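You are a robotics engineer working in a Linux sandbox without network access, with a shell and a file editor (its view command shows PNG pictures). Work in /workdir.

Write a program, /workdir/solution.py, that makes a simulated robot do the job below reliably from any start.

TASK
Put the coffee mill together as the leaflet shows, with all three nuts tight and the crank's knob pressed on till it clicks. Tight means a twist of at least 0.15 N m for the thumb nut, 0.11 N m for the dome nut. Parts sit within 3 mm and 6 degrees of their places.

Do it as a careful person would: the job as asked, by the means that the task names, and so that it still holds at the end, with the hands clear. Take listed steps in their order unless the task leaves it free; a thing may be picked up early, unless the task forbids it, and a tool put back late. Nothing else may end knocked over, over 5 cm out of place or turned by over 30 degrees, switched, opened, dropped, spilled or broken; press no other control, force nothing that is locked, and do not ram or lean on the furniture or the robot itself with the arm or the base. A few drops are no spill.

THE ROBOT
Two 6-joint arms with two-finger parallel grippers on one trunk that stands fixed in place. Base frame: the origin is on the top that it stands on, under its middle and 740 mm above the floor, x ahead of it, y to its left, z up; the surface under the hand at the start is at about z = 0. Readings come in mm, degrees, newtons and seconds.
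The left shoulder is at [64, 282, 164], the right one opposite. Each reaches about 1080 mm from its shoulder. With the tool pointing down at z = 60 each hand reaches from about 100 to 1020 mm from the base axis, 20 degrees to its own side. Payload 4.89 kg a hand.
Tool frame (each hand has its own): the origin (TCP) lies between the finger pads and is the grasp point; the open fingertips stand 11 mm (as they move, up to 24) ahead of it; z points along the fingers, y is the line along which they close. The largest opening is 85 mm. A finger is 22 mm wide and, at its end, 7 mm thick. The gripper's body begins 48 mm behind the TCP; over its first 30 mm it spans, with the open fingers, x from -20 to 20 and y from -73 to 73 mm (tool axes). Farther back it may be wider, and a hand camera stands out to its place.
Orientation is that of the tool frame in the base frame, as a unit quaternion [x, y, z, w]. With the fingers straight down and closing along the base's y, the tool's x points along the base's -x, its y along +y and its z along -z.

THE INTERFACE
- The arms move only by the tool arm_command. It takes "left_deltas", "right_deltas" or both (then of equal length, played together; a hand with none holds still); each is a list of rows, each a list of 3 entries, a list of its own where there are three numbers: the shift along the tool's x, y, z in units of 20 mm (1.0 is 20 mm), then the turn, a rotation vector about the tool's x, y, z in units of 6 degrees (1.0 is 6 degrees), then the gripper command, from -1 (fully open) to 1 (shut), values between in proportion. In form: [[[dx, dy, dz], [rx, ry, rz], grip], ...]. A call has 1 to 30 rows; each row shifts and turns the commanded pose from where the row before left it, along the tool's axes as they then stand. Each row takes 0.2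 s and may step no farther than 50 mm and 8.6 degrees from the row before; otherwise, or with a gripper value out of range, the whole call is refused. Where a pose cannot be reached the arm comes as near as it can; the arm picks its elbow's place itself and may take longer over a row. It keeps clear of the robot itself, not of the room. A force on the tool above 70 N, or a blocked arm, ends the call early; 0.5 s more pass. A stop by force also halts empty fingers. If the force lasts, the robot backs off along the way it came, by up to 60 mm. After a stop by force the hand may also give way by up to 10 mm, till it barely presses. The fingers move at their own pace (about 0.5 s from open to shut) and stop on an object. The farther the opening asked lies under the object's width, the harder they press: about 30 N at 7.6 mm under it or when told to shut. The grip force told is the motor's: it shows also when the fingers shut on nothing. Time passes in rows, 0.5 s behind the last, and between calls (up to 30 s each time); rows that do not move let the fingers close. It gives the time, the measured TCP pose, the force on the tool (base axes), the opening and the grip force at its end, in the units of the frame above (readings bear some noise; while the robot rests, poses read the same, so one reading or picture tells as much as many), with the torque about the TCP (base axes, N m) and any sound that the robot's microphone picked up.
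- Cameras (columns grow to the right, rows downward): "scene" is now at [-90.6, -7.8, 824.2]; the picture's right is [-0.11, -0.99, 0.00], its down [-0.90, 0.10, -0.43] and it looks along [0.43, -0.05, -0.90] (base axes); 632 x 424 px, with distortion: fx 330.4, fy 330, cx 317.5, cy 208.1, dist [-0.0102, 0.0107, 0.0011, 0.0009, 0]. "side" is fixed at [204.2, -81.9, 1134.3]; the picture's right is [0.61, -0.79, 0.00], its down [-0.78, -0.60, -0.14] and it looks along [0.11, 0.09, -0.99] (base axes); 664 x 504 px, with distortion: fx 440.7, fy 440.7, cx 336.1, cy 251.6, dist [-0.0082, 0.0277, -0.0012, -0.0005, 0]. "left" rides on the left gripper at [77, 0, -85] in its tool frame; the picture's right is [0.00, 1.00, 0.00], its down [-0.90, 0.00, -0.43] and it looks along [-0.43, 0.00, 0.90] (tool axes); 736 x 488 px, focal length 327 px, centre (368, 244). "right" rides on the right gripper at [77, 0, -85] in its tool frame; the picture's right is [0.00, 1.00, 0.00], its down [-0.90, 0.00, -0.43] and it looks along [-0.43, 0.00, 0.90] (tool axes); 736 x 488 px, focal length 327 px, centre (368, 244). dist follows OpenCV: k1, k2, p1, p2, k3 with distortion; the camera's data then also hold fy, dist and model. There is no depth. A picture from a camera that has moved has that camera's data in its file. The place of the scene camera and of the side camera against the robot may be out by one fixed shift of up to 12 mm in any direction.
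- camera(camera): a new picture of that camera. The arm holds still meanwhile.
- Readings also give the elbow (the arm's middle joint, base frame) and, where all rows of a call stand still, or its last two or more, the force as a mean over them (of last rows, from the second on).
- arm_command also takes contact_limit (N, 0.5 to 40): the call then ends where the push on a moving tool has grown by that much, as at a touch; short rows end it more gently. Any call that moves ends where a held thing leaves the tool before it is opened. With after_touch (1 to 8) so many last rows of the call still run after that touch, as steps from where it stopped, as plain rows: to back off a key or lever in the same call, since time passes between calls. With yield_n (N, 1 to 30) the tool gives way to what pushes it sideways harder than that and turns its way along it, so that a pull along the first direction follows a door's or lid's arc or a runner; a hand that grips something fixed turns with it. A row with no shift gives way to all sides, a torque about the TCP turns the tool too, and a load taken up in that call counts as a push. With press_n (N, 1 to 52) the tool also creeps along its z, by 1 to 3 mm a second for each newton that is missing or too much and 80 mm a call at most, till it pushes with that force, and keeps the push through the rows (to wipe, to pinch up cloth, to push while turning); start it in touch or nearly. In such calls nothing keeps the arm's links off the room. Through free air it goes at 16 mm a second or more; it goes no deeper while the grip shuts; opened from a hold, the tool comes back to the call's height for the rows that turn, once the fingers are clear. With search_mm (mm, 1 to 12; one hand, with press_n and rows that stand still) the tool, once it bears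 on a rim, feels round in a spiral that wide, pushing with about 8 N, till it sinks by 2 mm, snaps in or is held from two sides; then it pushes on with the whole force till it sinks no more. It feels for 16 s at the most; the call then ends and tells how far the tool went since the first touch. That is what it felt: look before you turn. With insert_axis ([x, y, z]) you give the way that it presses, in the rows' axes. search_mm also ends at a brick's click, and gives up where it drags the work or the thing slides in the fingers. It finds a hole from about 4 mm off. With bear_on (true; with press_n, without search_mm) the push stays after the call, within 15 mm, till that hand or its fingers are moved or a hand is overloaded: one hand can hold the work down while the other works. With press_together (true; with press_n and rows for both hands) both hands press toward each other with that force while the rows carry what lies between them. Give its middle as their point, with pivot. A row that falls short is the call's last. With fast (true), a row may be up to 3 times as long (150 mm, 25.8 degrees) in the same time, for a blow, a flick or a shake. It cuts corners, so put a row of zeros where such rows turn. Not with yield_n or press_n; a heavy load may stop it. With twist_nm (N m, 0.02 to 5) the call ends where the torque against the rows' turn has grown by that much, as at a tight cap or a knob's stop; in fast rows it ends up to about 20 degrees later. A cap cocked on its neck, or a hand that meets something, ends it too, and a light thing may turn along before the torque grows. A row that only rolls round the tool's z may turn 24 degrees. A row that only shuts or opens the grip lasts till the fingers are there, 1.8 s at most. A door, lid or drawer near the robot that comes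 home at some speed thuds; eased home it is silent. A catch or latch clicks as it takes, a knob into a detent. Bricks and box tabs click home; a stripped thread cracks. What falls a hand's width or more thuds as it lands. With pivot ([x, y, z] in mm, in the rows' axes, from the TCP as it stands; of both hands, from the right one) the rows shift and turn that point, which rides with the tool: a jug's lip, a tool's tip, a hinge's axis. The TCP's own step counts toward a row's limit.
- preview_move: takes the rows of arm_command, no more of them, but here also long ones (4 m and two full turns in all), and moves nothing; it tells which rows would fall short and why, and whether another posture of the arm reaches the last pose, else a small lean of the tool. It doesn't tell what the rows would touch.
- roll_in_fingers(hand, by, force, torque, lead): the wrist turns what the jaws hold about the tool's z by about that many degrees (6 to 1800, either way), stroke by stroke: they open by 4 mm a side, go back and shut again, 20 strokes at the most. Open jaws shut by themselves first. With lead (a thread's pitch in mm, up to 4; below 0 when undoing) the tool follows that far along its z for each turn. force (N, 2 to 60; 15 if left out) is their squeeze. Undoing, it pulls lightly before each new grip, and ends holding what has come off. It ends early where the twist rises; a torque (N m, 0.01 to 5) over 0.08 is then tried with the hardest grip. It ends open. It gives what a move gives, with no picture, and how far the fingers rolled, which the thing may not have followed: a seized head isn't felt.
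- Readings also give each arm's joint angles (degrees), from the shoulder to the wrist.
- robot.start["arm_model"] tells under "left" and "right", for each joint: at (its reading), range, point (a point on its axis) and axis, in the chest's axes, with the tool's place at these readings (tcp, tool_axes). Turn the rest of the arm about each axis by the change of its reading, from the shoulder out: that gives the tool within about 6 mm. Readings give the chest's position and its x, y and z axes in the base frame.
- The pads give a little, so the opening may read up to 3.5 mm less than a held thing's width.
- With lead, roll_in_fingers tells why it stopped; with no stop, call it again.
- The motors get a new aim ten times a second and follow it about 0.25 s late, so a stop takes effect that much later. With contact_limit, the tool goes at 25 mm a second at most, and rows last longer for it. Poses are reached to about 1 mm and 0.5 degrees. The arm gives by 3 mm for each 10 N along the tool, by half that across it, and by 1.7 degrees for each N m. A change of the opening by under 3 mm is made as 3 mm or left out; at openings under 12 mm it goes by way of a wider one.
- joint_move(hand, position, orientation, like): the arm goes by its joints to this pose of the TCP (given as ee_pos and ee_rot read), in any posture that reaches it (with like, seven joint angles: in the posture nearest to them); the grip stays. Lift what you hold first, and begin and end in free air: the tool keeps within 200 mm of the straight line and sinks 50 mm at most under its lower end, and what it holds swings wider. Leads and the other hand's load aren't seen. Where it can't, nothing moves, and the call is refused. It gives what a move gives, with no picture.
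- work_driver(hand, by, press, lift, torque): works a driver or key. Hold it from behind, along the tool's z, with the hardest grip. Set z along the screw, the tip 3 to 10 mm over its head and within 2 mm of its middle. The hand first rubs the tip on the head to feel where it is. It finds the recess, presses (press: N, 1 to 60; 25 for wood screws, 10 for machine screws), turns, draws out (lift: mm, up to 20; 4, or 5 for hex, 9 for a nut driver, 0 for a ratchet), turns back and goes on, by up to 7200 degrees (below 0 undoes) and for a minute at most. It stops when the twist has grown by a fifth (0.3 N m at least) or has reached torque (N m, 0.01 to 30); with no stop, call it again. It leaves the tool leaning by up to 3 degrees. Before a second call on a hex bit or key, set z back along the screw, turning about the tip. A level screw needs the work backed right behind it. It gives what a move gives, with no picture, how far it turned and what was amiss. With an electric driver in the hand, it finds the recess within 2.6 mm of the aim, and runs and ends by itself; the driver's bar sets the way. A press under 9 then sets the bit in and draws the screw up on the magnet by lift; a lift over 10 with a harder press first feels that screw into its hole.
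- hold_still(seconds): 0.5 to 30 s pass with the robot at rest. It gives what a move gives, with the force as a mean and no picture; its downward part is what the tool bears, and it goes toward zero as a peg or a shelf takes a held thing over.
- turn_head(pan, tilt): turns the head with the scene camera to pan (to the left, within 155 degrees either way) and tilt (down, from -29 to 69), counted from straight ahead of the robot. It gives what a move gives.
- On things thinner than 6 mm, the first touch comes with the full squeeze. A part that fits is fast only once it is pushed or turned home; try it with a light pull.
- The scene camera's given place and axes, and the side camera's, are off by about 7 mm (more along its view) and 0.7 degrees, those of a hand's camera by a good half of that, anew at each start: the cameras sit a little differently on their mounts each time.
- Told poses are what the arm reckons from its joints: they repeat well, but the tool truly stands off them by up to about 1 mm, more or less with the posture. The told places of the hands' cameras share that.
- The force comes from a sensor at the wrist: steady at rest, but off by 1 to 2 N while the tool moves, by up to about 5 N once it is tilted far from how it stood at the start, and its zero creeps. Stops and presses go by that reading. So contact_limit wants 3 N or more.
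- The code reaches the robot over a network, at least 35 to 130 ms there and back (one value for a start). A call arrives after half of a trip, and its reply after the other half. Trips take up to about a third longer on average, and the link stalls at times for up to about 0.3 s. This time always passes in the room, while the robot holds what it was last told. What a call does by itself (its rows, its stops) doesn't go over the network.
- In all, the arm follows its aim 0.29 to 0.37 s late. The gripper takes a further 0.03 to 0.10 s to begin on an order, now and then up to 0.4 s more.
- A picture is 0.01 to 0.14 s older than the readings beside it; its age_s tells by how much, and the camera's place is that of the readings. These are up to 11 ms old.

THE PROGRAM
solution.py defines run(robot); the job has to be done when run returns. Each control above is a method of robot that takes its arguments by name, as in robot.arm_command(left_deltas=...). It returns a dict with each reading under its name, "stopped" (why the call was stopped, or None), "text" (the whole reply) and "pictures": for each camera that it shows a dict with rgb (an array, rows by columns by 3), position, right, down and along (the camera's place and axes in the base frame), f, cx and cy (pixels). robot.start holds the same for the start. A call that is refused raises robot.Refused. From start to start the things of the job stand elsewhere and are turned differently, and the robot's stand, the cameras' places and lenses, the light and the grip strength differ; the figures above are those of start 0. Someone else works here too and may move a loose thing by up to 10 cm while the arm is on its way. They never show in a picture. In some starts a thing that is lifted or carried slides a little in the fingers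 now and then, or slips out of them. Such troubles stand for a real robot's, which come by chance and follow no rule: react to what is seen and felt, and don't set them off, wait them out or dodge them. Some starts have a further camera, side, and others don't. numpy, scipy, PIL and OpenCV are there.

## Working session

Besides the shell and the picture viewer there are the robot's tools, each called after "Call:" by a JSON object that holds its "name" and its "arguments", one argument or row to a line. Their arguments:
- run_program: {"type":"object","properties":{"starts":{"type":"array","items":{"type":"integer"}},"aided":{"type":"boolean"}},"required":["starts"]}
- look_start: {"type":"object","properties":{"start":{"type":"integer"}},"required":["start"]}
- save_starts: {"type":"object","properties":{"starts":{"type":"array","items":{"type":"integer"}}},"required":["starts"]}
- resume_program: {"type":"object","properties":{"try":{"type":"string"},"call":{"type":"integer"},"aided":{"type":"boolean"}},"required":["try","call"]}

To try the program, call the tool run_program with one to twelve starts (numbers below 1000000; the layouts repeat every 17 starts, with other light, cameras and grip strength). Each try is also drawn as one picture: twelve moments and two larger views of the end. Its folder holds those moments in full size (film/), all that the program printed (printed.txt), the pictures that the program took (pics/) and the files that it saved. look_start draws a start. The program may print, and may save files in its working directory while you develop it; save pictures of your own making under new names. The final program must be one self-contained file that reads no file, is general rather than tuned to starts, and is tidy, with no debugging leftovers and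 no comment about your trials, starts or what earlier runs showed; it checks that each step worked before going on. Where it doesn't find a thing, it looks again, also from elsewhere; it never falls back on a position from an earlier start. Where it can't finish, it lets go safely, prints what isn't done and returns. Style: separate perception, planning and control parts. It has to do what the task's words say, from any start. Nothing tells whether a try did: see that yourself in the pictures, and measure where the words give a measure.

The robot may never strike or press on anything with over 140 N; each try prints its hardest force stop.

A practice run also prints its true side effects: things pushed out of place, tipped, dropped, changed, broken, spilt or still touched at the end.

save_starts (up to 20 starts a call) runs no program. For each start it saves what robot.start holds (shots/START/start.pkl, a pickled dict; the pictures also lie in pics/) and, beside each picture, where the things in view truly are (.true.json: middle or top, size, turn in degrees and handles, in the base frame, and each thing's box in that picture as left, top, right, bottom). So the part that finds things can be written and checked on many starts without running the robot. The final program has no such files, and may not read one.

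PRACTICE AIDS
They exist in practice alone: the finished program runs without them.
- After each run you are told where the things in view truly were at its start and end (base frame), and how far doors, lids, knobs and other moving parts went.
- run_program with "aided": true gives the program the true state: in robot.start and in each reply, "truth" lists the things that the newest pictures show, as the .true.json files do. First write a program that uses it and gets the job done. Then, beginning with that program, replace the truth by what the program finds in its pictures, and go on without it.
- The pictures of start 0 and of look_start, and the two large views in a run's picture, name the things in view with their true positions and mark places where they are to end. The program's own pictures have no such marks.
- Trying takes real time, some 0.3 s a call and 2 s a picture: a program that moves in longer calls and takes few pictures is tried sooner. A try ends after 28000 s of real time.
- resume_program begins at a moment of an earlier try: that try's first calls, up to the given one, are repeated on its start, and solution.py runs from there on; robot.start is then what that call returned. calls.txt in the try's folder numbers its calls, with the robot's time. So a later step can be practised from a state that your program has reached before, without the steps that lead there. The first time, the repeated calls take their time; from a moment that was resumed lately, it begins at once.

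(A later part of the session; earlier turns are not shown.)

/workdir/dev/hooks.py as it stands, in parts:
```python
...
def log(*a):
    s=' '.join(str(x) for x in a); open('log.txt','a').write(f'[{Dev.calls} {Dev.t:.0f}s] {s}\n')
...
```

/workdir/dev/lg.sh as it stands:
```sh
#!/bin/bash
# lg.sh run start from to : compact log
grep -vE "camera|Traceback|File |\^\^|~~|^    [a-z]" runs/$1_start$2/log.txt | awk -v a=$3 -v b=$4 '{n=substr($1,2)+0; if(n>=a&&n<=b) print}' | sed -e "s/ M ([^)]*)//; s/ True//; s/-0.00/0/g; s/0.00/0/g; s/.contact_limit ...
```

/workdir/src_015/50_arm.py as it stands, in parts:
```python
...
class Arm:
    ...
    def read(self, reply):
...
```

Call:
{"name": "run_program", "arguments": {
  "starts": [104,106,115,116],
  "aided": true
}}

```text
start 104: the program ran to its end; ended at 906 s after 346 calls; force stops 0; side effects: none; picture: runs/017_start104/film.png
truly, at the start (base frame, mm): coffee mill case middle [412.0, -80.0, 74.0], turned -1.0 degrees; grounds drawer middle [198.0, 64.0, 23.0], turned -91.0 degrees; burr shaft middle [309.0, -155.0, 58.0], turned -165.0 degrees; ring burr middle [574.0, -364.0, 10.0], turned -31.0 degrees; copper hopper middle [435.0, -337.0, 20.0], turned 90.0 degrees; mill bridge middle [348.0, 159.0, 5.0], turned 76.0 degrees; nylon bush middle [92.0, 264.0, 5.0], turned -50.0 degrees; setting wheel middle [228.0, -307.0, 4.0], turned 133.0 degrees; mill crank middle [455.0, 246.0, 13.0], turned 106.0 degrees; thumb nut middle [207.0, -40.0, 7.0], turned -8.0 degrees; thumb nut middle [305.0, 352.0, 7.0], turned 164.0 degrees; dome nut middle [147.0, -190.0, 10.0], turned 40.0 degrees; crank knob middle [351.0, -244.0, 15.0], turned 84.0 degrees; mill leaflet middle [618.0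, -22.0, 133.0], turned -87.0 degrees; tap leaflet middle [434.0, -770.0, 133.0], turned -90.0 degrees
truly, at the end (base frame, mm): coffee mill case middle [341.0, -22.0, 74.0], turned -120.0 degrees; grounds drawer middle [324.0, -12.0, 37.0], turned -120.0 degrees; burr shaft middle [341.0, -22.0, 121.0], turned -126.0 degrees; ring burr middle [341.0, -21.0, 90.0], turned -61.0 degrees; copper hopper middle [341.0, -22.0, 107.0], turned 144.0 degrees; mill bridge middle [340.0, -21.0, 134.0], turned 60.0 degrees; nylon bush middle [341.0, -22.0, 143.0], turned -36.0 degrees; setting wheel middle [341.0, -22.0, 152.0], turned 113.0 degrees; mill crank middle [377.0, -42.0, 171.0], turned -29.0 degrees; thumb nut middle [314.0, -69.0, 146.0], turned 154.0 degrees; thumb nut middle [369.0, 26.0, 146.0], turned -90.0 degrees; dome nut middle [341.0, -22.0, 180.0], turned -68.0 degrees; crank knob middle [415.0, -63.0, 189.0], turned 122.0 degrees; spacer sleeve middle [445.0, 485.0, 22.0], turned 90.0 degrees; espresso coffee pod middle [345.0, 433.0, 22.0], turned -64.0 degrees; espresso coffee pod middle [345.0, 515.0, 22.0], turned -81.0 degrees
The coffee mill is put together.
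t 905.8 calls 346 cpu 165

start 106: the program ran to its end; ended at 2266 s after 788 calls; force stops 0; side effects: car spacer tipped; car espresso tipped; car spacer was pushed out of place; car wheel high was pushed out of place; car espresso was pushed out of place; picture: runs/017_start106/film.png
truly, at the start (base frame, mm): coffee mill case middle [238.0, -101.0, 74.0], turned 112.0 degrees; grounds drawer middle [219.0, 95.0, 23.0], turned 47.0 degrees; burr shaft middle [179.0, -291.0, 58.0], turned 180.0 degrees; ring burr middle [492.0, -488.0, 10.0], turned 178.0 degrees; copper hopper middle [420.0, -223.0, 20.0], turned -83.0 degrees; mill bridge middle [480.0, -42.0, 5.0], turned 82.0 degrees; nylon bush middle [429.0, 200.0, 5.0], turned 142.0 degrees; setting wheel middle [388.0, -415.0, 4.0], turned 124.0 degrees; mill crank middle [409.0, 257.0, 13.0], turned 8.0 degrees; thumb nut middle [206.0, 284.0, 7.0], turned 17.0 degrees; thumb nut middle [485.0, 119.0, 7.0], turned 73.0 degrees; dome nut middle [394.0, -23.0, 10.0], turned 7.0 degrees; crank knob middle [346.0, -494.0, 15.0], turned 37.0 degrees; mill leaflet middle [627.0, -124.0, 133.0], turned -90.0 degrees
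truly, at the end (base frame, mm): coffee mill case middle [449.0, 409.0, 74.0], turned -102.0 degrees; grounds drawer middle [428.0, 413.0, 37.0], turned -102.0 degrees; burr shaft middle [449.0, 409.0, 137.0], turned -109.0 degrees; ring burr middle [450.0, 405.0, 99.0], turned 4.0 degrees; copper hopper middle [449.0, 405.0, 107.0], turned 61.0 degrees; mill bridge middle [449.0, 408.0, 134.0], turned -102.0 degrees; nylon bush middle [448.0, 409.0, 143.0], turned -160.0 degrees; setting wheel middle [448.0, 410.0, 152.0], turned -34.0 degrees; mill crank middle [461.0, 452.0, 181.0], turned 71.0 degrees; thumb nut middle [460.0, 463.0, 146.0], turned -98.0 degrees; thumb nut middle [437.0, 355.0, 146.0], turned 134.0 degrees; dome nut middle [447.0, 413.0, 202.0], turned 19.0 degrees; crank knob middle [346.0, -494.0, 15.0], turned 37.0 degrees; espresso coffee pod middle [345.0, 465.0, 22.0], turned -81.0 degrees; espresso coffee pod middle [310.0, 393.0, 21.0], turned -97.0 degrees; carousel post middle [253.0, 559.0, 65.0], turned 94.0 degrees
Trying again: the case is no longer in its place.
Trying again: the dome nut does not catch on its thread.
Trying again: the case is no longer in its place.
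Trying again: the dome nut slipped out of the fingers.
Trying again: the case is nowhere to be seen.
Trying again: the case is nowhere to be seen.
Trying again: the case is nowhere to be seen.
Trying again: the case is nowhere to be seen.
Trying again: the case is nowhere to be seen.
Trying again: the case is nowhere to be seen.
Stopped: the case is nowhere to be seen. Not done: tighten the dome nut; turn the crank as the leaflet shows; press on the knob; check the crank's direction.
t 2265.9 calls 788 cpu 814

start 115: the program ran to its end; ended at 942 s after 349 calls; force stops 0; side effects: none; picture: runs/017_start115/film.png
truly, at the start (base frame, mm): coffee mill case middle [264.0, -35.0, 74.0], turned 92.0 degrees; grounds drawer middle [334.0, 109.0, 23.0], turned -93.0 degrees; burr shaft middle [135.0, -109.0, 58.0], turned -37.0 degrees; ring burr middle [465.0, -393.0, 10.0], turned -6.0 degrees; copper hopper middle [443.0, -103.0, 20.0], turned -87.0 degrees; mill bridge middle [395.0, 289.0, 5.0], turned 165.0 degrees; nylon bush middle [154.0, 172.0, 5.0], turned 18.0 degrees; setting wheel middle [326.0, -241.0, 4.0], turned -92.0 degrees; mill crank middle [106.0, 252.0, 13.0], turned 156.0 degrees; thumb nut middle [371.0, 204.0, 7.0], turned 45.0 degrees; thumb nut middle [413.0, 1.0, 7.0], turned -5.0 degrees; dome nut middle [394.0, -291.0, 10.0], turned 159.0 degrees; crank knob middle [337.0, -175.0, 15.0], turned 0.0 degrees; mill leaflet middle [614.0, 26.0, 133.0], turned -89.0 degrees; spacer sleeve middle [445.0, 485.0, 22.0], turned 90.0 degrees
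truly, at the end (base frame, mm): coffee mill case middle [300.0, -46.0, 74.0], turned 160.0 degrees; grounds drawer middle [307.0, -28.0, 37.0], turned 160.0 degrees; burr shaft middle [300.0, -46.0, 121.0], turned -26.0 degrees; ring burr middle [300.0, -46.0, 90.0], turned 34.0 degrees; copper hopper middle [300.0, -45.0, 107.0], turned -92.0 degrees; mill bridge middle [301.0, -46.0, 134.0], turned 160.0 degrees; nylon bush middle [300.0, -46.0, 143.0], turned -36.0 degrees; setting wheel middle [300.0, -46.0, 152.0], turned -119.0 degrees; mill crank middle [286.0, -86.0, 170.0], turned -109.0 degrees; thumb nut middle [352.0, -65.0, 146.0], turned -161.0 degrees; thumb nut middle [248.0, -27.0, 146.0], turned -148.0 degrees; dome nut middle [300.0, -47.0, 180.0], turned -42.0 degrees; crank knob middle [272.0, -127.0, 188.0], turned -73.0 degrees; spacer sleeve middle [445.0, 485.0, 22.0], turned 90.0 degrees; espresso coffee pod middle [345.0, 433.0, 22.0], turned -64.0 degrees; espresso coffee pod middle [345.0, 515.0, 22.0], turned -81.0 degrees
The coffee mill is put together.
t 942.0 calls 349 cpu 179

start 116: the program ran to its end; ended at 1483 s after 529 calls; force stops 0; side effects: none; picture: runs/017_start116/film.png
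truly, at the start (base frame, mm): coffee mill case middle [274.0, 35.0, 74.0], turned 6.0 degrees; grounds drawer middle [333.0, 229.0, 23.0], turned 104.0 degrees; burr shaft middle [400.0, -136.0, 58.0], turned 42.0 degrees; ring burr middle [136.0, -13.0, 10.0], turned -62.0 degrees; copper hopper middle [532.0, -378.0, 20.0], turned -23.0 degrees; mill bridge middle [515.0, 275.0, 5.0], turned 170.0 degrees; nylon bush middle [490.0, 194.0, 5.0], turned 73.0 degrees; setting wheel middle [344.0, -327.0, 4.0], turned 69.0 degrees; mill crank middle [435.0, 91.0, 13.0], turned 82.0 degrees; thumb nut middle [145.0, 261.0, 7.0], turned -55.0 degrees; thumb nut middle [225.0, 155.0, 7.0], turned -15.0 degrees; dome nut middle [414.0, -218.0, 10.0], turned 96.0 degrees; crank knob middle [219.0, -262.0, 15.0], turned 17.0 degrees; mill leaflet middle [632.0, -20.0, 133.0], turned -90.0 degrees; spacer sleeve middle [445.0, 535.0, 22.0], turned 90.0 degrees; espresso coffee pod middle [345.0, 483.0, 22.0], turned -64.0 degrees
truly, at the end (base frame, mm): coffee mill case middle [449.0, -394.0, 74.0], turned 120.0 degrees; grounds drawer middle [467.0, -383.0, 37.0], turned 120.0 degrees; burr shaft middle [448.0, -394.0, 137.0], turned 144.0 degrees; ring burr middle [453.0, -395.0, 98.0], turned 114.0 degrees; copper hopper middle [453.0, -395.0, 107.0], turned 107.0 degrees; mill bridge middle [449.0, -394.0, 134.0], turned -60.0 degrees; nylon bush middle [448.0, -394.0, 143.0], turned -153.0 degrees; setting wheel middle [447.0, -393.0, 152.0], turned -157.0 degrees; mill crank middle [409.0, -368.0, 178.0], turned 144.0 degrees; thumb nut middle [476.0, -442.0, 146.0], turned -102.0 degrees; thumb nut middle [422.0, -347.0, 146.0], turned -70.0 degrees; dome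 nut middle [441.0, -392.0, 201.0], turned 105.0 degrees; crank knob middle [219.0, -262.0, 15.0], turned 17.0 degrees; espresso coffee pod middle [345.0, 483.0, 22.0], turned -64.0 degrees; spacer sleeve middle [445.0, 535.0, 22.0], turned 90.0 degrees; espresso coffee pod middle [345.0, 565.0, 22.0], turned -81.0 degrees
Trying again: the drawer is no longer in its place.
Trying again: the dome nut does not catch on its thread.
Trying again: the case is no longer in its place.
Trying again: the dome nut slipped out of the fingers.
Trying again: the crank does not come to point as the leaflet shows.
Trying again: the dome nut lies where no hand can get at it.
Trying again: the dome nut lies where no hand can get at it.
Trying again: the dome nut lies where no hand can get at it.
Trying again: the dome nut lies where no hand can get at it.
Trying again: the dome nut lies where no hand can get at it.
Stopped: the dome nut is not as it seemed: the fingers closed to 0.0 mm on it. Not done: tighten the dome nut; turn the crank as the leaflet shows; press on the knob; check the crank's direction.
t 1483.4 calls 529 cpu 456
```

```bash
cd /workdir; for s in 104 106 115 116; do echo "=== $s"; n=$(grep "TAKE dome" runs/017_start$s/log.txt | head -1 | sed 's/\[\([0-9]*\).*/\1/'); grep -E "TAKE dome|TROUBLE" runs/017_start$s/log.txt | head -4 | cut -c1-150; done; bash dev/lg.sh 017 106 0 1000 | awk '/TAKE dome/{f=1} f' | head -75
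```

```text
=== 104
[253 661s] TAKE dome nut right cost 4.5 lean 12 touch 7.3 yaw -105>-45 from (146 -189 0) to (330 125 0) cpu 144
[268 697s] TAKE dome nut left cost 1.6 lean 0.0 touch 9.5 yaw -90>-75 from (330 125 0) to (341 -22 170) cpu 146
=== 106
[74 232s] TAKE dome nut left cost 1.6 lean 0 touch 9.5 yaw -165>180 from (394 -24 -0) to (330 50 0) cpu 132
[271 727s] TROUBLE the case is no longer in its place
[310 821s] TAKE dome nut left cost 1.7 lean 0.0 touch 9.5 yaw -90>-54 from (330 48 -0) to (251 -78 169) cpu 184
[351 942s] TROUBLE the dome nut does not catch on its thread
=== 115
[245 652s] TAKE dome nut left cost 1.4 lean 0.0 touch 9.5 yaw -30>-5 from (394 -291 -0) to (301 -45 170) cpu 148
=== 116
[57 176s] TROUBLE the drawer is no longer in its place
[278 739s] TAKE dome nut right cost 1.2 lean 0.0 touch 9.5 yaw 0>28 from (414 -218 0) to (277 35 169) cpu 143
[320 860s] TROUBLE the dome nut does not catch on its thread
[323 869s] TROUBLE in recovery the case is no longer in its place
[74 232s] TAKE dome nut left cost 1.6 lean 0 touch 9.5 yaw -165>180 from (394 -24 -0) to (330 50 0) cpu 132
[75 237s] l 9  pos (394.5 -24.4 65.6) F (0.5 -0.7 0.1) gap 44.1
[76 237s]     spot dome nut change (0.24 2.95 0 0 0 0) at (393.8 -20.8 -0.0) sup 0.43/1.00
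[77 240s] l 10 {cl: 8.0} pos (393.7 -21.3 25.2) F (0.4 0.2 0.0) gap 44.1
[78 241s] l 1  pos (393.7 -21.3 25.3) F (0.9 0.1 -0.2) gap 25.6
[79 241s]     gauge_gripped dome nut None change (0.10 -0.11 0 0 0 0) at (394.0 -20.4 0.2) sup 0.55/0.68
[80 244s] l 9  pos (330.7 49.5 50.4) F (0.8 -0.8 -0.9) gap 25.6
[81 244s]     gauge_carried dome nut False change (0.06 -0.01 0.09 0 0 0) at (330.5 50.2 25.1) sup 0.50/0.68 0.51/0.68
[82 246s] l 7 {cl: 4.0} pos (330.3 49.9 25.4) F (0.5 -0.3 0.8) gap 25.6 | ROW 7 : touch
[83 248s] l 1  pos (330.3 49.9 25.4) F (0.5 -0.1 0.2) gap 43.7
[83 248s] TAKE drawer left cost 2.0 lean -20 touch 23.0 yaw -43>22 from (218 95 -0) to (364 -50 14) cpu 133
[84 249s] l 2  pos (329.8 49.7 105.0) F (0.7 -0.5 -0.4) gap 43.7
[85 254s] l 22  pos (262.4 114.8 88.9) F (-0.4 -0.2 0.1) gap 24.4
[86 254s]     spot drawer change (0.50 0.44 0.15 0 0 0.10) at (218.2 95.8 -0.1) sup 0.85/0.77
[87 258s] l 12 {cl: 8.0} pos (262.3 114.8 36.1) F (-0.2 0.4 -0.1) gap 24.4
[88 259s] l 1  pos (263.5 114.5 36.2) F (-0.6 -0.2 0.3) gap 4.8
[89 259s]     gauge_gripped drawer None change (-0.95 0.01 -0.35 -0.01 0 0.04) at (218.7 95.8 0.1) sup 0.83/0.56
[90 264s] l 19  pos (366.2 -0.5 55.9) F (0.8 -0.8 -0.5) gap 4.8
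[91 264s]     gauge_carried drawer False change (-0.06 -0.13 0.17 0.03 0.01 -0.09) at (364.7 -48.5 19.4) sup 0.83/0.56 0.83/0.56
[91 264s]     spot case change (0.24 0.16 0.19 0 0 -0.03) at (236.3 -101.7 -2.0) sup 0.78/0.35
[92 266s] l 4 {cl: 5.0} pos (363.9 -1.9 50.4) F (1.3 -0.7 -0.8) gap 4.8
[93 270s] l 16 {cl: 7.0} pos (291.4 -31.7 50.3) F (2.1 0.3 -0.5) gap 4.8
[94 271s] l 1  pos (291.4 -31.7 50.3) F (1.1 -0.4 0.0) gap 24.8
[95 272s] l 3  pos (302.6 -27.2 89.3) F (0.6 -0.4 -0.3) gap 24.8
[96 274s] l 1  pos (302.7 -27.1 131.6) F (0.8 -0.6 -0.1) gap 24.8
[97 276s] l 7  pos (378.1 -43.8 51.9) F (0.8 -0.4 0.5) gap 0.0
[98 280s] l 18 {cl: 10.0} pos (331.2 -62.7 53.1) F (3.6 1.2 -0.3) gap 0.0
[99 282s] l 4  pos (378.8 -43.0 122.5) F (0.6 -1.0 -0.7) gap 0.0
[100 282s]     spot case change (-0.58 -1.09 0.51 0 0 0.78) at (235.7 -102.8 -1.5) sup 0.69/0.34
[100 282s] CHECKPOINT drawer
[100 282s] TAKE burr shaft right cost 2.9 lean -24 touch 21.6 yaw 45>15 from (179 -292 -0) to (305 -225 0) cpu 137
[101 290s] l 20  pos (421.1 461.1 379.7) F (1.0 -0.6 -0.1) gap 0.0
[102 294s] r 15  pos (185.9 -286.5 161.4) F (1.5 -0.6 0.1) gap 33.6
[103 294s]     spot burr shaft change (0.14 0.25 -0.01 0 0 0) at (179.5 -291.7 -0.1) sup 0.57/1.00
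[104 298s] r 15 {cl: 8.0} pos (185.5 -285.7 93.8) F (0.4 -0.5 0.4) gap 33.6
[105 299s] r 1  pos (185.4 -285.6 93.8) F (0.3 0.4 0.1) gap 12.0
[106 299s]     gauge_gripped burr shaft None change (-0.06 0.04 -0.03 0 0 0) at (179.6 -291.8 0.1) sup 0.66/0.64
[107 302s] r 10  pos (311.7 -223.9 118.5) F (0.4 -0.4 -1.3) gap 12.0
[108 302s]     gauge_carried burr shaft False change (-0.04 -0.15 0.01 0 -0.02 0) at (303.6 -226.6 24.9) sup 0.61/0.64 0.59/0.65
[109 305s] r 7 {cl: 4.0} pos (312.8 -223.2 93.4) F (1.2 -0.3 1.2) gap 12.0 | ROW 7 : touch
[110 306s] r 1  pos (312.8 -223.2 93.4) F (0.7 -0.2 0.6) gap 34.4
[110 306s] TAKE burr shaft right cost 0.6 lean 0.0 touch 24.0 yaw 0>8 from (305 -225 0) to (236 -103 60) cpu 138
[111 309s] r 11  pos (304.9 -225.1 161.4) F (0.1 0.1 0.5) gap 34.0
[112 309s]     spot burr shaft change (0.37 -0.88 -0.01 0 0 0) at (305.5 -225.9 -0.0) sup 0.69/1.00
[113 313s] r 14 {cl: 8.0} pos (305.4 -226.0 96.0) F (0.0 0.0 0.6) gap 34.0
[114 314s] r 1  pos (305.4 -226.1 96.1) F (0.1 -0.7 0.6) gap 12.0
[115 314s]     gauge_gripped burr shaft None change (0.53 -0.72 0 0 0 0) at (305.2 -226.2 0.1) sup 0.64/0.90
[116 318s] r 14  pos (236.2 -102.4 191.3) F (0.2 0.0 -1.3) gap 12.0
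[117 318s]     gauge_carried burr shaft False change (-0.06 0.13 -0.14 0 0.02 0) at (236.4 -103.0 95.7) sup 0.59/0.85 0.59/0.90
[117 318s]     spot case change (0.57 0.29 0.43 0 0 -0.65) at (236.3 -102.5 -1.1) sup 0.79/0.84
[118 321s] r 9 {cl: 4.0} pos (236.8 -101.6 158.2) F (0.1 0.1 -1.5) gap 12.0 | ROW 9 : touch
[118 321s]     STANDOFF burr shaft 1.3
[119 322s] r 1  pos (236.8 -101.5 158.0) F (0.2 0.0 0.2) gap 34.4
[120 324s] r 3  pos (236.2 -101.8 218.3) F (0.1 -0.3 -0.6) gap 34.4
[121 324s]     spot case change (-0.10 -0.14 0.09 0 0 0.08) at (236.2 -102.7 -1.0) sup 0.69/0.95
[121 324s]     LEAVE burr shaft sup 0.69/0.95 0.52/1.00
[121 324s] CHECKPOINT shaft
[121 324s] TAKE ring burr right cost 2.7 lean -21 touch 7.2 yaw -150>-68 from (493 -490 0) to (236 -103 78) cpu 139
[122 331s] r 26  pos (481.4 -495.9 69.2) F (-0.2 0.8 -0.3) gap 72.5
[123 331s]     spot ring burr change (-1.11 1.76 -0.06 0 0 0) at (492.1 -487.8 -0.1) sup 0.72/1.00
[124 333s] r 9 {cl: 8.0} pos (482.3 -493.2 29.5) F (-0.3 0.5 0.6) gap 72.5
[125 335s] r 1  pos (482.2 -493.2 29.6) F (-0.6 -0.1 0.6) gap 54.0
[126 335s]     gauge_gripped ring burr None change (-0.10 0.07 -0.04 0 0 0) at (492.2 -487.8 0.3) sup 0.65/0.96
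[127 340s] r 21  pos (239.1 -113.5 219.5) F (0.5 0.7 -1.4) gap 54.0
[128 340s]     gauge_carried ring burr False change (-0.05 0 0.43 0 0.02 0) at (235.1 -102.9 189.8) sup 0.73/0.96 0.78/0.95
[128 340s]     spot case change (-0.68 0.49 -0.19 0 0 -0.14) at (235.5 -102.2 -1.2) sup 0.54/0.46
[129 345s] r 19 {cl: 4.0} pos (239.7 -112.8 126.8) F (0.2 -0.4 -1.0) gap 54.0
[130 345s]     gauge_carried ring burr False change (-0.15 0.03 0.43 0 0.02 0) at (236.0 -101.9 96.8) sup 0.67/0.96 0.68/0.95
[130 345s]     spot case change (0.67 0.51 0.42 0 0 0.14) at (236.2 -101.7 -0.8) sup 0.71/0.71
[131 348s] r 6 {cl: 4.0} pos (240.3 -111.8 109.7) F (0.2 0.5 -1.0) gap 54.0 | ROW 6 : touch
[131 348s]     STANDOFF ring burr 0.4
[132 349s] r 1  pos (240.3 -111.8 109.7) F (0.5 0.4 1.3) gap 72.5
[133 350s] r 3  pos (240.2 -111.9 169.5) F (0.0 0.3 0.5) gap 72.5
[134 350s]     spot case change (-0.04 -0.02 -0.15 0 0 0.07) at (236.1 -101.7 -0.9) sup 0.76/0.90
[134 350s]     LEAVE ring burr sup 0.76/0.90 0.85/0.90
```

```bash
cd /workdir && bash dev/lg.sh 017 106 303 356 170
```

```text
[303 808s] r 1  pos (272.6 -92.7 183.2) F (-0.1 -0.2 0.4) gap 33.2
[304 810s] r 3  pos (272.2 -93.4 242.6) F (-0.2 -0.2 0.0) gap 33.2
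[305 810s]     spot case change (-0.01 0.02 0.10 0 0 0.20) at (250.5 -78.4 -0.9) sup 0.67/0.98
[305 810s]     LEAVE crank sup 0.73/0.98 0.73/0.98 0.74/0.98
[305 810s] CHECKPOINT crank
[306 815s] r 14  pos (335.5 -133.0 211.8) F (1.4 1.3 1.0) gap 42.4
[307 815s]     spot case change (-1.76 0.73 0.68 0 0 -0.23) at (248.8 -77.7 -0.2) sup 0.51/1.00
[308 819s] r 10 {cl: 8.0} pos (335.6 -132.0 166.7) F (1.6 1.5 1.0) gap 42.4
[309 820s] r 1  pos (335.6 -132.0 166.8) F (1.7 1.1 1.2) gap 19.9
[310 821s] r 1  pos (335.6 -132.0 166.7) F (1.6 1.1 0.8) gap 23.9
[310 821s] TAKE dome nut left cost 1.7 lean 0.0 touch 9.5 yaw -90>-54 from (330 48 -0) to (251 -78 169) cpu 184
[311 826s] l 20  pos (329.3 47.4 65.0) F (0.8 -0.4 0.2) gap 43.3
[312 826s]     spot dome nut change (-0.54 2.17 0 0 0 0) at (329.6 50.2 -0.0) sup 0.58/1.00
[313 829s] l 9 {cl: 8.0} pos (329.6 49.4 25.8) F (0.7 -0.4 0.3) gap 43.3
[314 830s] l 1  pos (329.6 49.4 25.9) F (0.9 -0.6 0.5) gap 25.2
[315 830s]     gauge_gripped dome nut None change (0.38 -0.04 0 0 0 0) at (329.3 51.0 0.1) sup 0.53/0.64
[316 834s] l 14  pos (249.7 -78.9 222.2) F (1.0 0.1 -0.1) gap 25.2
[317 834s]     gauge_carried dome nut False change (0.07 0.05 0.08 0 0 0) at (249.0 -77.7 196.6) sup 0.67/0.65 0.74/0.64
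[317 834s]     spot case change (1.58 -0.77 -0.61 0 0 0.39) at (250.3 -78.4 -0.8) sup 0.70/0.98
[318 837s] l 9  pos (249.5 -78.9 222.2) F (0.9 -0.3 0.1) gap 25.2
[319 837s]     gauge_carried dome nut False change (-0.21 -0.01 -0.18 0 0 0) at (249.8 -79.4 196.4) sup 0.72/0.64 0.71/0.64
[319 837s]     spot case change (-0.13 -0.04 -0.90 0 0 -0.09) at (250.2 -78.5 -1.7) sup 0.62/0.99
[320 840s] l 3 {cl: 4.0} pos (249.8 -77.9 208.6) F (0.6 -0.7 0.1) gap 25.2
[321 840s]     gauge_carried dome nut False change (0.01 -0.04 -0.02 0 0 0) at (249.9 -78.4 183.1) sup 0.79/0.64 0.78/0.62
[321 840s]     spot case change (-0.03 0.06 0.03 0 0 0.04) at (250.2 -78.4 -1.7) sup 0.62/0.99
[322 843s] l 5 {cl: 4.0} pos (250.3 -78.7 201.0) F (1.0 -0.8 -0.7) gap 24.8 | ROW 4 : touch
[322 843s]     STANDOFF dome nut 6.9
[323 849s] l 30 {'press_n': 4, 'insert_axis': '(0 0 1.00)'} pos (249.9 -80.1 200.2) F (0.2 3.3 2.0) gap 24.8
[324 852s] l 10 {'press_n': 4, 'insert_axis': '(0 0 1.00)'} pos (249.8 -79.1 199.7) F (1.3 0.6 3.2) gap 24.8
[325 854s] l 4  pos (249.8 -78.9 201.8) F (0.9 -0.2 -2.6) gap 24.8
[326 855s] l 4  pos (249.5 -79.0 205.3) F (0.8 -0.3 -2.6) gap 24.8
[327 858s] l 7 {cl: 5.0} pos (249.5 -78.5 219.5) F (0.7 -0.2 -4.9) gap 24.8
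[328 858s]     gauge_carried dome nut False change (-0.06 0.08 -0.07 0 0 0) at (250.2 -78.8 193.8) sup 0.75/0.62 0.79/0.63
[328 858s]     spot case change (0.12 -0.21 -0.04 0 0 -0.18) at (250.3 -78.6 -1.8) sup 0.46/0.97
[329 862s] l 16  pos (249.5 -78.4 219.0) F (0.7 -0.4 -4.1) gap 24.8
[330 862s]     gauge_carried dome nut False change (-0.03 0.02 -0.07 0 0 0) at (249.2 -78.8 193.4) sup 0.82/0.62 0.78/0.61
[330 862s]     spot case change (-0.15 0.16 0.25 0 0 0.24) at (250.1 -78.5 -1.5) sup 0.43/0.99
[331 865s] l 3 {cl: 4.0} pos (250.3 -78.2 209.4) F (0.4 0.2 -3.7) gap 24.8
[332 865s]     gauge_carried dome nut False change (0.01 0 -0.04 0 0 0) at (250.1 -78.7 183.3) sup 0.84/0.62 0.84/0.62
[332 865s]     spot case change (0.07 0.02 0.04 0 0 0.16) at (250.2 -78.4 -1.5) sup 0.48/0.98
[333 868s] l 5 {cl: 4.0} pos (250.2 -78.3 200.7) F (0.8 -0.3 -1.8) gap 24.8 | ROW 5 : touch
[333 868s]     STANDOFF dome nut 6.6
[334 885s] l 3 {'press_n': 6, 'insert_axis': '(-0.01 0 1.00)', 'search_mm': 2} pos (249.6 -79.3 200.5) F (4.7 -0.6 -0.4) gap 24.8 | the left tool went since the first tou
[335 892s] l 30 {'press_n': 4, 'insert_axis': '(-0.01 0.01 1.00)'} pos (249.4 -81.1 200.2) F (4.1 -0.4 0.1) gap 24.8
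[336 894s] l 10 {'press_n': 4, 'insert_axis': '(-0.01 0.01 1.00)'} pos (248.6 -79.4 199.9) F (4.2 2.1 0.1) gap 24.8
[337 896s] l 4  pos (248.1 -78.9 202.8) F (4.1 0.3 -3.4) gap 24.8
[338 898s] l 4  pos (248.0 -79.3 205.6) F (3.9 0.7 -3.8) gap 24.8
[339 900s] l 7 {cl: 5.0} pos (248.2 -79.2 219.0) F (1.3 -0.3 -5.4) gap 24.8
[340 900s]     gauge_carried dome nut False change (0.01 0.05 -0.07 0 0 0) at (249.0 -79.0 193.5) sup 0.78/0.62 0.78/0.62
[340 900s]     spot case change (0.96 -0.94 0.59 0 0 0.71) at (251.2 -79.4 -0.9) sup 0.46/0.97
[341 904s] l 16  pos (248.7 -79.3 219.2) F (4.0 -1.3 -5.1) gap 24.8
[342 904s]     gauge_carried dome nut False change (0.04 -0.07 -0.03 0 0 0) at (249.3 -79.3 193.7) sup 0.83/0.62 0.80/0.62
[342 904s]     spot case change (-0.04 0.05 -0.18 0 0 0.05) at (251.1 -79.3 -1.1) sup 0.45/0.99
[343 907s] l 3 {cl: 4.0} pos (250.3 -79.1 208.8) F (1.2 -0.6 -3.8) gap 24.8
[344 907s]     gauge_carried dome nut False change (0.07 -0.02 0.01 0 0 0) at (250.3 -79.6 183.6) sup 0.85/0.62 0.86/0.62
[344 907s]     spot case change (0.02 -0.07 -0.07 0 0 -0.05) at (251.2 -79.4 -1.1) sup 0.48/0.98
[345 910s] l 5 {cl: 4.0} pos (251.3 -79.3 200.8) F (0.3 -0.5 -1.4) gap 24.8 | ROW 5 : touch
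[345 910s]     STANDOFF dome nut 6.4
[346 927s] l 3 {'press_n': 6, 'insert_axis': '(0 -0.01 1.00)', 'search_mm': 2} pos (248.2 -78.4 200.9) F (-0.4 -1.6 3.1) gap 24.8 | the left tool went since the first tou
[347 934s] l 30 {'press_n': 4, 'insert_axis': '(-0.02 -0.02 1.00)'} pos (247.1 -80.4 200.1) F (1.9 -1.4 0.2) gap 24.8
[348 937s] l 10 {'press_n': 4, 'insert_axis': '(-0.02 -0.02 1.00)'} pos (247.3 -78.8 199.8) F (2.3 -4.7 2.7) gap 24.8
[349 938s] l 4  pos (247.1 -78.1 201.0) F (1.9 -4.2 -3.8) gap 24.8
[350 940s] l 4  pos (247.1 -78.4 204.9) F (0.9 -1.1 -2.4) gap 24.8
[351 942s] l 7 {cl: 5.0} pos (247.5 -78.3 218.9) F (-0.2 -0.3 -5.0) gap 24.8
[351 942s] TROUBLE the dome nut does not catch on its thread
[351 942s] RECOVER
[352 949s] l 30  pos (416.8 460.8 380.7) F (1.1 0.3 -16.7) gap 24.8
[353 950s] l 4  pos (416.4 460.7 381.0) F (0.2 -0.6 -16.3) gap 24.8
[354 952s] hold r 0 {'seconds': 0.7} pos (335.6 -131.9 166.7) F (1.8 1.0 1.0) gap 23.9
[355 954s] l 7  pos (419.4 460.6 379.7) F (0.6 -0.4 -15.8) gap 24.8
[356 958s] r 16  pos (250.5 -79.7 251.4) F (0.5 -0.5 -0.3) gap 23.9
```

```bash
cd /workdir && bash dev/lg.sh 017 116 284 324 170; echo; bash dev/lg.sh 017 104 274 292 170; echo; bash dev/lg.sh 017 115 251 270 170
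```

```text
[284 751s] r 15  pos (276.1 33.2 221.8) F (0.6 0.1 -0.3) gap 25.7
[285 751s]     gauge_carried dome nut False change (0.10 -0.06 0.07 0 0 0) at (274.9 33.0 196.5) sup 0.57/0.67 0.64/0.67
[285 751s]     spot case change (0.59 2.04 0 0 0 0.49) at (276.1 34.8 0.2) sup 0.71/0.97
[286 755s] r 10  pos (276.1 33.4 222.0) F (0.5 0.3 -0.8) gap 25.7
[287 755s]     gauge_carried dome nut False change (-0.10 0.15 -0.08 0 0 0) at (276.0 33.2 196.5) sup 0.59/0.70 0.56/0.66
[287 755s]     spot case change (0 0.01 -0.76 0 0 -0.32) at (276.1 34.8 -0.5) sup 0.70/0.97
[288 757s] r 3 {cl: 4.0} pos (276.5 35.0 210.2) F (0.8 0.4 0.1) gap 25.7
[289 757s]     gauge_carried dome nut False change (-0.08 -0.14 -0.11 0 0 0) at (276.5 35.0 184.7) sup 0.71/0.67 0.68/0.65
[289 757s]     spot case change (0.05 -0.15 -0.07 0 0 -0.11) at (276.2 34.7 -0.6) sup 0.70/0.97
[290 760s] r 5 {cl: 4.0} pos (276.2 34.0 200.9) F (1.1 0.8 0.4) gap 25.0 | ROW 4 : touch
[290 760s]     STANDOFF dome nut 6.2
[291 767s] r 30 {'press_n': 4, 'insert_axis': '(0 0 1.00)'} pos (277.2 34.6 200.6) F (0.6 -0.4 2.5) gap 25.0
[292 770s] r 10 {'press_n': 4, 'insert_axis': '(0 0 1.00)'} pos (276.8 34.2 200.4) F (1.2 -0.1 3.1) gap 25.0
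[293 771s] r 4  pos (276.6 34.0 201.7) F (0.7 -0.2 -2.8) gap 25.0
[294 772s] r 4  pos (276.4 33.8 205.0) F (0.6 0.2 -3.0) gap 25.0
[295 775s] r 8 {cl: 5.0} pos (276.8 34.5 218.3) F (0.6 0.3 -5.0) gap 25.0
[296 775s]     gauge_carried dome nut False change (0.07 -0.02 0.02 0 0 0) at (276.6 35.0 193.0) sup 0.77/0.64 0.84/0.62
[296 775s]     spot case change (0.08 0.45 0.27 0 0 0.19) at (276.2 35.1 -0.3) sup 0.47/1.00
[297 779s] r 16  pos (277.0 34.6 219.0) F (0.5 0.4 -4.3) gap 25.0
[298 779s]     gauge_carried dome nut False change (0.16 -0.04 0.08 0 0 0) at (277.2 34.6 193.6) sup 0.74/0.64 0.74/0.62
[298 779s]     spot case change (-0.07 -0.29 -0.22 0 0 -0.04) at (276.2 34.8 -0.5) sup 0.49/1.00
[299 782s] r 3 {cl: 4.0} pos (275.7 34.6 209.5) F (2.8 -0.9 -3.9) gap 25.0
[300 782s]     gauge_carried dome nut False change (0.08 -0.02 -0.01 0 0 0) at (276.2 34.9 184.2) sup 0.77/0.64 0.77/0.62
[300 782s]     spot case change (-0.05 -0.07 0.02 0 0 0.04) at (276.1 34.8 -0.5) sup 0.52/1.00
[301 784s] r 5 {cl: 4.0} pos (275.7 34.5 200.9) F (1.4 0.4 0.8) gap 25.0 | ROW 4 : touch
[301 784s]     STANDOFF dome nut 6.0
[302 802s] r 3 {'press_n': 6, 'insert_axis': '(0 0 1.00)', 'search_mm': 2} pos (274.6 32.4 201.0) F (9.3 -0.9 6.5) gap 25.0 | the right tool went since the first touch: [
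[303 808s] r 30 {'press_n': 4, 'insert_axis': '(-0.01 0.01 1.00)'} pos (273.9 33.2 200.2) F (5.0 1.5 1.2) gap 25.0
[304 811s] r 10 {'press_n': 4, 'insert_axis': '(-0.01 0.01 1.00)'} pos (273.6 32.7 199.6) F (4.6 0.9 1.8) gap 25.0
[305 813s] r 4  pos (273.4 32.4 200.4) F (5.5 0.9 -4.1) gap 25.0
[306 814s] r 4  pos (273.3 32.3 203.4) F (5.1 0.3 -4.3) gap 25.0
[307 816s] r 8 {cl: 5.0} pos (273.2 33.3 216.8) F (4.2 -0.5 -5.6) gap 25.0
[308 816s]     gauge_carried dome nut False change (0 -0.05 -0.04 0 0 0) at (273.1 34.3 191.7) sup 0.86/0.64 0.82/0.64
[308 816s]     spot case change (-2.55 -0.44 0.29 0 0 -0.86) at (273.6 34.3 -0.2) sup 0.56/1.00
[309 821s] r 16  pos (272.5 32.9 218.6) F (3.2 -1.3 -5.2) gap 25.0
[310 821s]     gauge_carried dome nut False change (0.13 0.04 0.04 0 0 0) at (272.9 33.4 193.3) sup 0.76/0.64 0.75/0.62
[310 821s]     spot case change (-0.29 -0.27 -0.14 0 0 -0.15) at (273.3 34.0 -0.4) sup 0.49/1.00
[311 824s] r 3 {cl: 4.0} pos (273.2 33.3 210.4) F (0.9 -0.9 -3.9) gap 25.0
[312 824s]     gauge_carried dome nut False change (0.13 0.05 0.05 0 0 0) at (273.8 33.9 185.0) sup 0.74/0.64 0.73/0.62
[312 824s]     spot case change (0.24 -0.03 -0.04 0 0 -0.02) at (273.5 34.0 -0.4) sup 0.52/1.00
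[313 826s] r 5 {cl: 4.0} pos (272.8 33.5 201.3) F (1.0 0.2 0.7) gap 25.0 | ROW 5 : touch
[313 826s]     STANDOFF dome nut 6.3
[314 844s] r 3 {'press_n': 6, 'insert_axis': '(0 0 1.00)', 'search_mm': 2} pos (276.3 33.2 201.0) F (-2.6 -5.9 6.2) gap 25.0 | the right tool went since the first touch: 
[315 850s] r 30 {'press_n': 4, 'insert_axis': '(0 0.01 1.00)'} pos (277.9 33.8 200.2) F (-3.6 -3.1 3.4) gap 25.0
[316 853s] r 10 {'press_n': 4, 'insert_axis': '(0 0.01 1.00)'} pos (277.3 33.2 200.1) F (-3.7 -5.1 4.0) gap 25.0
[317 855s] r 4  pos (277.3 33.1 200.6) F (-2.0 -1.7 -5.3) gap 25.0
[318 856s] hold r 0 {'seconds': 0.7} pos (277.2 33.3 200.4) F (-1.8 -1.7 -4.9) gap 25.0
[319 857s] r 4  pos (277.6 33.4 207.5) F (-2.0 -0.9 -5.4) gap 25.0
[320 860s] r 7 {cl: 5.0} pos (277.8 34.1 221.5) F (0.3 0.1 -4.6) gap 25.0
[320 860s] TROUBLE the dome nut does not catch on its thread
[320 860s] RECOVER
[321 864s] r 20  pos (420.3 -458.2 382.7) F (0.5 1.1 -17.4) gap 25.0
[322 869s] l 18  pos (272.2 33.6 250.7) F (0.3 0.6 -0.6) gap 23.8
[323 869s]     spot case False change (0 0 0 0 0 0) at (273.5 34.0 -0.4) sup 0.03/0.99
[323 869s]     spot case False change (0 0 0 0 0 0) at (273.5 34.0 -0.4) sup 0.03/0.99
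[323 869s] TROUBLE in recovery the case is no longer in its place
[323 869s] RECOVER
[324 874s] l 10  pos (221.9 -26.0 231.2) F (-0.6 1.2 0.7) gap 85.0

[274 709s] l 13  pos (338.1 -20.9 220.8) F (-0.3 0.6 -1.0) gap 25.2
[275 709s]     gauge_carried dome nut False change (-0.04 -0.04 -0.06 0 0 0) at (337.0 -19.3 196.4) sup 0.72/0.64 0.73/0.64
[275 709s]     spot case change (0.46 -1.16 -0.66 0 0 0.09) at (341.0 -21.2 -0.1) sup 0.73/0.97
[276 713s] l 10  pos (338.2 -20.8 220.8) F (0.2 0.4 -0.5) gap 25.2
[277 713s]     gauge_carried dome nut False change (-0.09 0 -0.12 0 0 0) at (337.8 -20.3 196.3) sup 0.70/0.64 0.68/0.65
[277 713s]     spot case change (0.11 0.09 -0.20 0 0 0.08) at (341.1 -21.1 -0.3) sup 0.70/0.97
[278 716s] l 3 {cl: 4.0} pos (339.3 -21.7 209.5) F (0.2 0.0 -0.1) gap 25.2
[279 716s]     gauge_carried dome nut False change (-0.04 0.01 -0.09 0 0 0) at (339.1 -21.1 185.4) sup 0.74/0.64 0.73/0.65
[279 716s]     spot case change (-0.03 0.02 0.11 0 0 0.06) at (341.1 -21.1 -0.2) sup 0.71/0.97
[280 718s] l 5 {cl: 4.0} pos (339.5 -21.5 203.2) F (0.3 0.0 -0.1) gap 24.8 | ROW 4 : touch
[280 718s]     STANDOFF dome nut 8.9
[281 725s] l 30 {'press_n': 4, 'insert_axis': '(0.01 0 1.00)'} pos (339.8 -21.8 199.8) F (2.0 5.0 5.2) gap 24.8
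[282 728s] l 10 {'press_n': 4, 'insert_axis': '(0.01 0 1.00)'} pos (339.7 -21.3 199.6) F (1.6 0.6 3.2) gap 24.8
[283 730s] l 4  pos (339.3 -21.4 201.4) F (1.5 -0.4 -3.3) gap 24.8
[284 731s] l 2  pos (339.3 -21.5 200.1) F (2.8 0.5 1.9) gap 24.8
[285 735s] l 16  pos (338.8 -21.5 199.8) F (0.1 0.5 -0.2) gap 35.5
[286 740s] l 16 {'twist_nm': 0.09} pos (339.4 -22.0 199.0) F (0.8 2.0 -0.1) gap 24.8
[287 744s] l 16  pos (339.2 -22.0 198.7) F (0.1 0.0 0.2) gap 35.5
[288 750s] l 16 {'twist_nm': 0.09} pos (338.9 -21.0 198.4) F (1.0 1.5 -0.3) gap 24.8
[289 754s] l 16  pos (339.5 -22.2 197.6) F (0.0 0.3 0.1) gap 35.5
[290 758s] l 16 {'twist_nm': 0.09} pos (339.4 -21.3 197.4) F (0.6 1.4 0.0) gap 24.8
[291 762s] l 16  pos (339.0 -21.8 196.9) F (0.2 0.0 -0.2) gap 35.5
[292 766s] l 16 {'twist_nm': 0.09} pos (339.1 -21.3 196.3) F (0.5 1.3 -0.2) gap 24.8

[251 666s] l 14  pos (300.9 -44.2 221.6) F (0.6 -0.6 -1.0) gap 25.6
[252 666s]     gauge_carried dome nut False change (0.02 -0.02 0.02 0 0 0) at (301.2 -44.2 195.4) sup 0.64/0.68 0.65/0.77
[252 666s]     spot case change (-0.63 -0.33 -0.10 0 0 0.38) at (301.1 -45.6 -0.4) sup 0.71/0.98
[253 669s] l 7  pos (300.9 -44.2 221.8) F (0.8 -0.5 -0.3) gap 25.2
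[254 669s]     gauge_carried dome nut False change (-0.09 -0.07 -0.10 0 0 0) at (301.0 -43.8 195.7) sup 0.73/0.65 0.71/0.64
[254 669s]     spot case change (-0.17 0.22 0.90 0 0 0.01) at (300.9 -45.4 0.5) sup 0.68/0.98
[255 672s] l 3 {cl: 4.0} pos (301.2 -45.8 212.1) F (0.4 0.4 0.3) gap 25.2
[256 672s]     gauge_carried dome nut False change (-0.01 0.01 -0.06 0 0 0) at (301.6 -45.4 185.9) sup 0.84/0.65 0.82/0.64
[256 672s]     spot case change (0.07 -0.06 -0.08 0 0 0.06) at (301.0 -45.5 0.4) sup 0.67/0.98
[257 675s] l 5 {cl: 4.0} pos (300.5 -45.9 201.6) F (0.7 -0.6 0.8) gap 24.8 | ROW 5 : touch
[257 675s]     STANDOFF dome nut 5.2
[258 681s] l 30 {'press_n': 4, 'insert_axis': '(0 0 1.00)'} pos (300.8 -46.6 200.9) F (0.2 0.3 3.2) gap 24.8
[259 684s] l 10 {'press_n': 4, 'insert_axis': '(0 0 1.00)'} pos (300.8 -46.4 200.6) F (-0.4 -0.4 2.9) gap 24.8
[260 686s] l 4  pos (300.7 -45.9 202.3) F (0.0 -0.4 -2.8) gap 24.8
[261 687s] l 4  pos (300.7 -45.9 205.5) F (0.3 -0.2 -2.9) gap 24.8
[262 690s] l 8 {cl: 5.0} pos (300.3 -46.2 221.7) F (0.7 0.1 -4.7) gap 24.8
[263 690s]     gauge_carried dome nut False change (0 0.03 -0.06 0 0 0) at (300.4 -45.8 195.8) sup 0.80/0.63 0.79/0.62
[263 690s]     spot case change (-0.23 0.25 -0.21 0 0 -0.09) at (300.8 -45.2 0.2) sup 0.59/0.99
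[264 694s] l 16  pos (300.6 -46.3 222.6) F (0.4 0.0 -0.6) gap 24.8
[265 694s]     gauge_carried dome nut False change (-0.01 -0.06 -0.06 0 0 0) at (300.9 -46.0 196.6) sup 0.72/0.62 0.70/0.61
[265 694s]     spot case change (-0.04 0.02 -0.56 0 0 0.01) at (300.7 -45.2 -0.3) sup 0.63/0.99
[266 697s] l 3 {cl: 4.0} pos (300.5 -46.4 209.5) F (0.3 0.3 -0.1) gap 24.8
[267 697s]     gauge_carried dome nut False change (0.07 0.01 0 0 0 0) at (300.6 -45.9 183.8) sup 0.84/0.62 0.79/0.62
[267 697s]     spot case change (0 0.05 0.24 0 0 -0.05) at (300.7 -45.2 -0.1) sup 0.62/0.99
[268 700s] l 5 {cl: 4.0} pos (300.8 -45.6 201.6) F (0.4 -0.1 1.2) gap 24.8 | ROW 5 : touch
[268 700s]     STANDOFF dome nut 5.8
[269 717s] l 3 {'press_n': 6, 'insert_axis': '(0 0 1.00)', 'search_mm': 2} pos (299.8 -46.4 201.4) F (3.6 -0.1 4.5) gap 24.8 | the left tool went since the first touch: [
[270 724s] l 30 {'press_n': 4, 'insert_axis': '(-0.01 0.01 1.00)'} pos (300.5 -46.3 200.6) F (3.0 -0.4 1.5) gap 24.8
```

```bash
cd /workdir && python3 - <<'EOF'
import re,glob
for f in sorted(glob.glob('runs/01[3-7]_*/log.txt')):
    L=open(f).read().split('\n')
    for i,l in enumerate(L):
        if re.search(r"arm_ . 10 \{'press_n': 4,",l):
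            nut=[x for x in L[:i] if 'STANDOFF' in x][-1].split('STANDOFF')[1]
            h=l.split()[3]; F=lambda x:re.search(r'pos \(\S+ \S+ (\S+)\) F \(\S+ \S+ (\S+)\)',x).groups()
            j=max(k for k in range(i) if 'STANDOFF' in L[k]); prev=[F(x)[1] for x in L[:j] if f'arm_ {h}' in x][-5:-1]
            nxt=[F(x) for x in L[i:i+8] if f'arm_ {h}' in x][:4]
            print(f.split('/')[1],nut,'free',*prev,'|',*[f'{z}:{fz}' for z,fz in nxt])
EOF
```

```text
013_start1  thumb nut 5.1 free 0.7 -0.4 -0.1 -0.1 | 170.9:2.7 170.9:-3.0 170.9:2.3 169.3:0.1
013_start1  thumb nut 5.6 free 0.5 -0.7 -0.3 -0.8 | 170.1:2.5 170.1:-3.3 170.1:2.1 169.3:0.2
013_start1  dome nut 7.8 free -0.5 -1.0 -1.0 -1.0 | 199.4:2.4 199.4:-3.2 214.3:-13.1 218.5:-1.0
013_start1  dome nut 9.5 free -3.2 -13.1 -1.0 -0.1 | 200.9:3.1 200.9:-4.0 200.8:1.2 199.4:-0.3
013_start12  thumb nut 6.0 free 0.0 -0.7 -0.4 0.4 | 171.0:3.1 171.0:-2.5 191.3:-12.1
013_start9  thumb nut 5.8 free 0.3 -0.4 -0.3 -0.3 | 170.3:3.5 170.3:-2.5 190.5:-12.6
015_start29  thumb nut 5.9 free 0.6 -0.1 -0.2 0.2 | 172.0:3.1 172.4:-5.3 172.0:-6.7 173.5:0.3
015_start29  thumb nut 5.1 free 0.5 -0.1 -0.1 -0.2 | 169.2:4.7 169.3:-4.3 169.3:-5.3 171.9:0.1
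015_start29  dome nut 5.7 free -0.1 0.2 0.2 0.7 | 199.7:3.1 201.8:-2.3 219.4:-4.8 219.8:-4.2
015_start29  dome nut 25.0 free 3.1 -2.3 -4.8 -4.2 | 199.7:4.0 202.3:-2.4 207.5:-4.1 207.4:-2.7
015_start29  dome nut 4.0 free -2.4 -4.1 -2.7 -3.9 | 199.6:4.6 200.2:-3.4 218.2:-6.1 202.2:-0.8
015_start30  thumb nut 6.2 free 1.0 -0.5 0.4 0.7 | 170.2:4.3 170.2:-7.7 170.3:-8.3 174.0:0.8
015_start30  thumb nut 5.0 free 1.2 0.3 0.7 0.6 | 170.8:1.1 171.3:-9.2 171.5:-8.4 174.0:0.4
015_start38  thumb nut 6.0 free 0.3 -0.3 -0.5 0.0 | 170.3:3.2 170.4:-8.8 170.5:-9.7 173.1:-0.2
015_start38  thumb nut 8.0 free 0.6 0.4 -0.5 -0.3 | 171.5:4.6 171.5:-3.7 171.6:-2.1 172.0:-1.6
015_start38  dome nut 10.7 free -0.7 -0.7 -0.6 -0.3 | 205.0:3.4 207.8:-0.9 220.4:-1.0 220.3:-0.5
015_start38  dome nut 10.4 free -0.9 -1.0 -0.5 -0.2 | 204.8:3.5 208.0:-0.8 220.0:-1.0 220.2:-0.7
015_start38  dome nut 10.5 free -0.8 -1.0 -0.7 -0.1 | 203.5:2.6 206.8:-1.3 218.3:-1.2 291.6:-0.1
017_start104  thumb nut 5.6 free 0.3 -0.3 -0.7 0.3 | 170.5:3.2 170.6:-9.2 170.6:-9.5 173.0:0.2
017_start104  thumb nut 6.1 free 0.2 -0.9 -0.4 -0.3 | 170.8:2.4 171.1:-8.6 171.1:-9.3 173.3:-0.4
017_start104  dome nut 8.9 free 0.4 -1.0 -0.5 -0.1 | 199.6:3.2 201.4:-3.3 200.1:1.9 199.8:-0.2
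017_start106  thumb nut 6.0 free 0.6 0.4 -0.2 0.4 | 170.9:5.6 171.1:-4.7 171.0:-6.1 173.5:-0.2
017_start106  thumb nut 9.2 free 0.0 0.2 0.2 0.2 | 170.9:4.7 171.2:-3.8 170.9:-4.5 171.8:-0.1
017_start106  dome nut 6.9 free 0.5 -0.1 0.1 0.1 | 199.7:3.2 201.8:-2.6 205.3:-2.6 219.5:-4.9
017_start106  dome nut 6.6 free -2.6 -4.9 -4.1 -3.7 | 199.9:0.1 202.8:-3.4 205.6:-3.8 219.0:-5.4
017_start106  dome nut 6.4 free -3.8 -5.4 -5.1 -3.8 | 199.8:2.7 201.0:-3.8 204.9:-2.4 218.9:-5.0
017_start115  thumb nut 5.7 free 0.7 -0.1 -0.2 -0.1 | 170.7:5.8 170.7:-5.1 170.7:-6.0 173.1:0.3
017_start115  thumb nut 6.2 free 0.5 -0.7 -0.7 -0.2 | 170.4:5.7 170.4:-5.9 170.4:-6.5 172.9:-0.6
017_start115  dome nut 5.2 free 0.3 -1.0 -0.3 0.3 | 200.6:2.9 202.3:-2.8 205.5:-2.9 221.7:-4.7
017_start115  dome nut 5.8 free -2.9 -4.7 -0.6 -0.1 | 200.3:3.0 201.1:-4.3 200.5:3.2 198.6:0.1
017_start116  thumb nut 5.4 free -0.1 -0.2 -0.6 0.3 | 171.1:3.3 171.5:-8.8 171.5:-9.2 173.5:-0.3
017_start116  thumb nut 5.5 free 0.0 -0.5 -0.6 -0.1 | 171.3:3.1 171.3:-9.0 171.6:-6.0 173.7:-0.1
017_start116  dome nut 6.2 free 0.3 -0.3 -0.8 0.1 | 200.4:3.1 201.7:-2.8 205.0:-3.0 218.3:-5.0
017_start116  dome nut 6.0 free -3.0 -5.0 -4.3 -3.9 | 199.6:1.8 200.4:-4.1 203.4:-4.3 216.8:-5.6
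017_start116  dome nut 6.3 free -4.3 -5.6 -5.2 -3.9 | 200.1:4.0 200.6:-5.3 207.5:-5.4 221.5:-4.6
```

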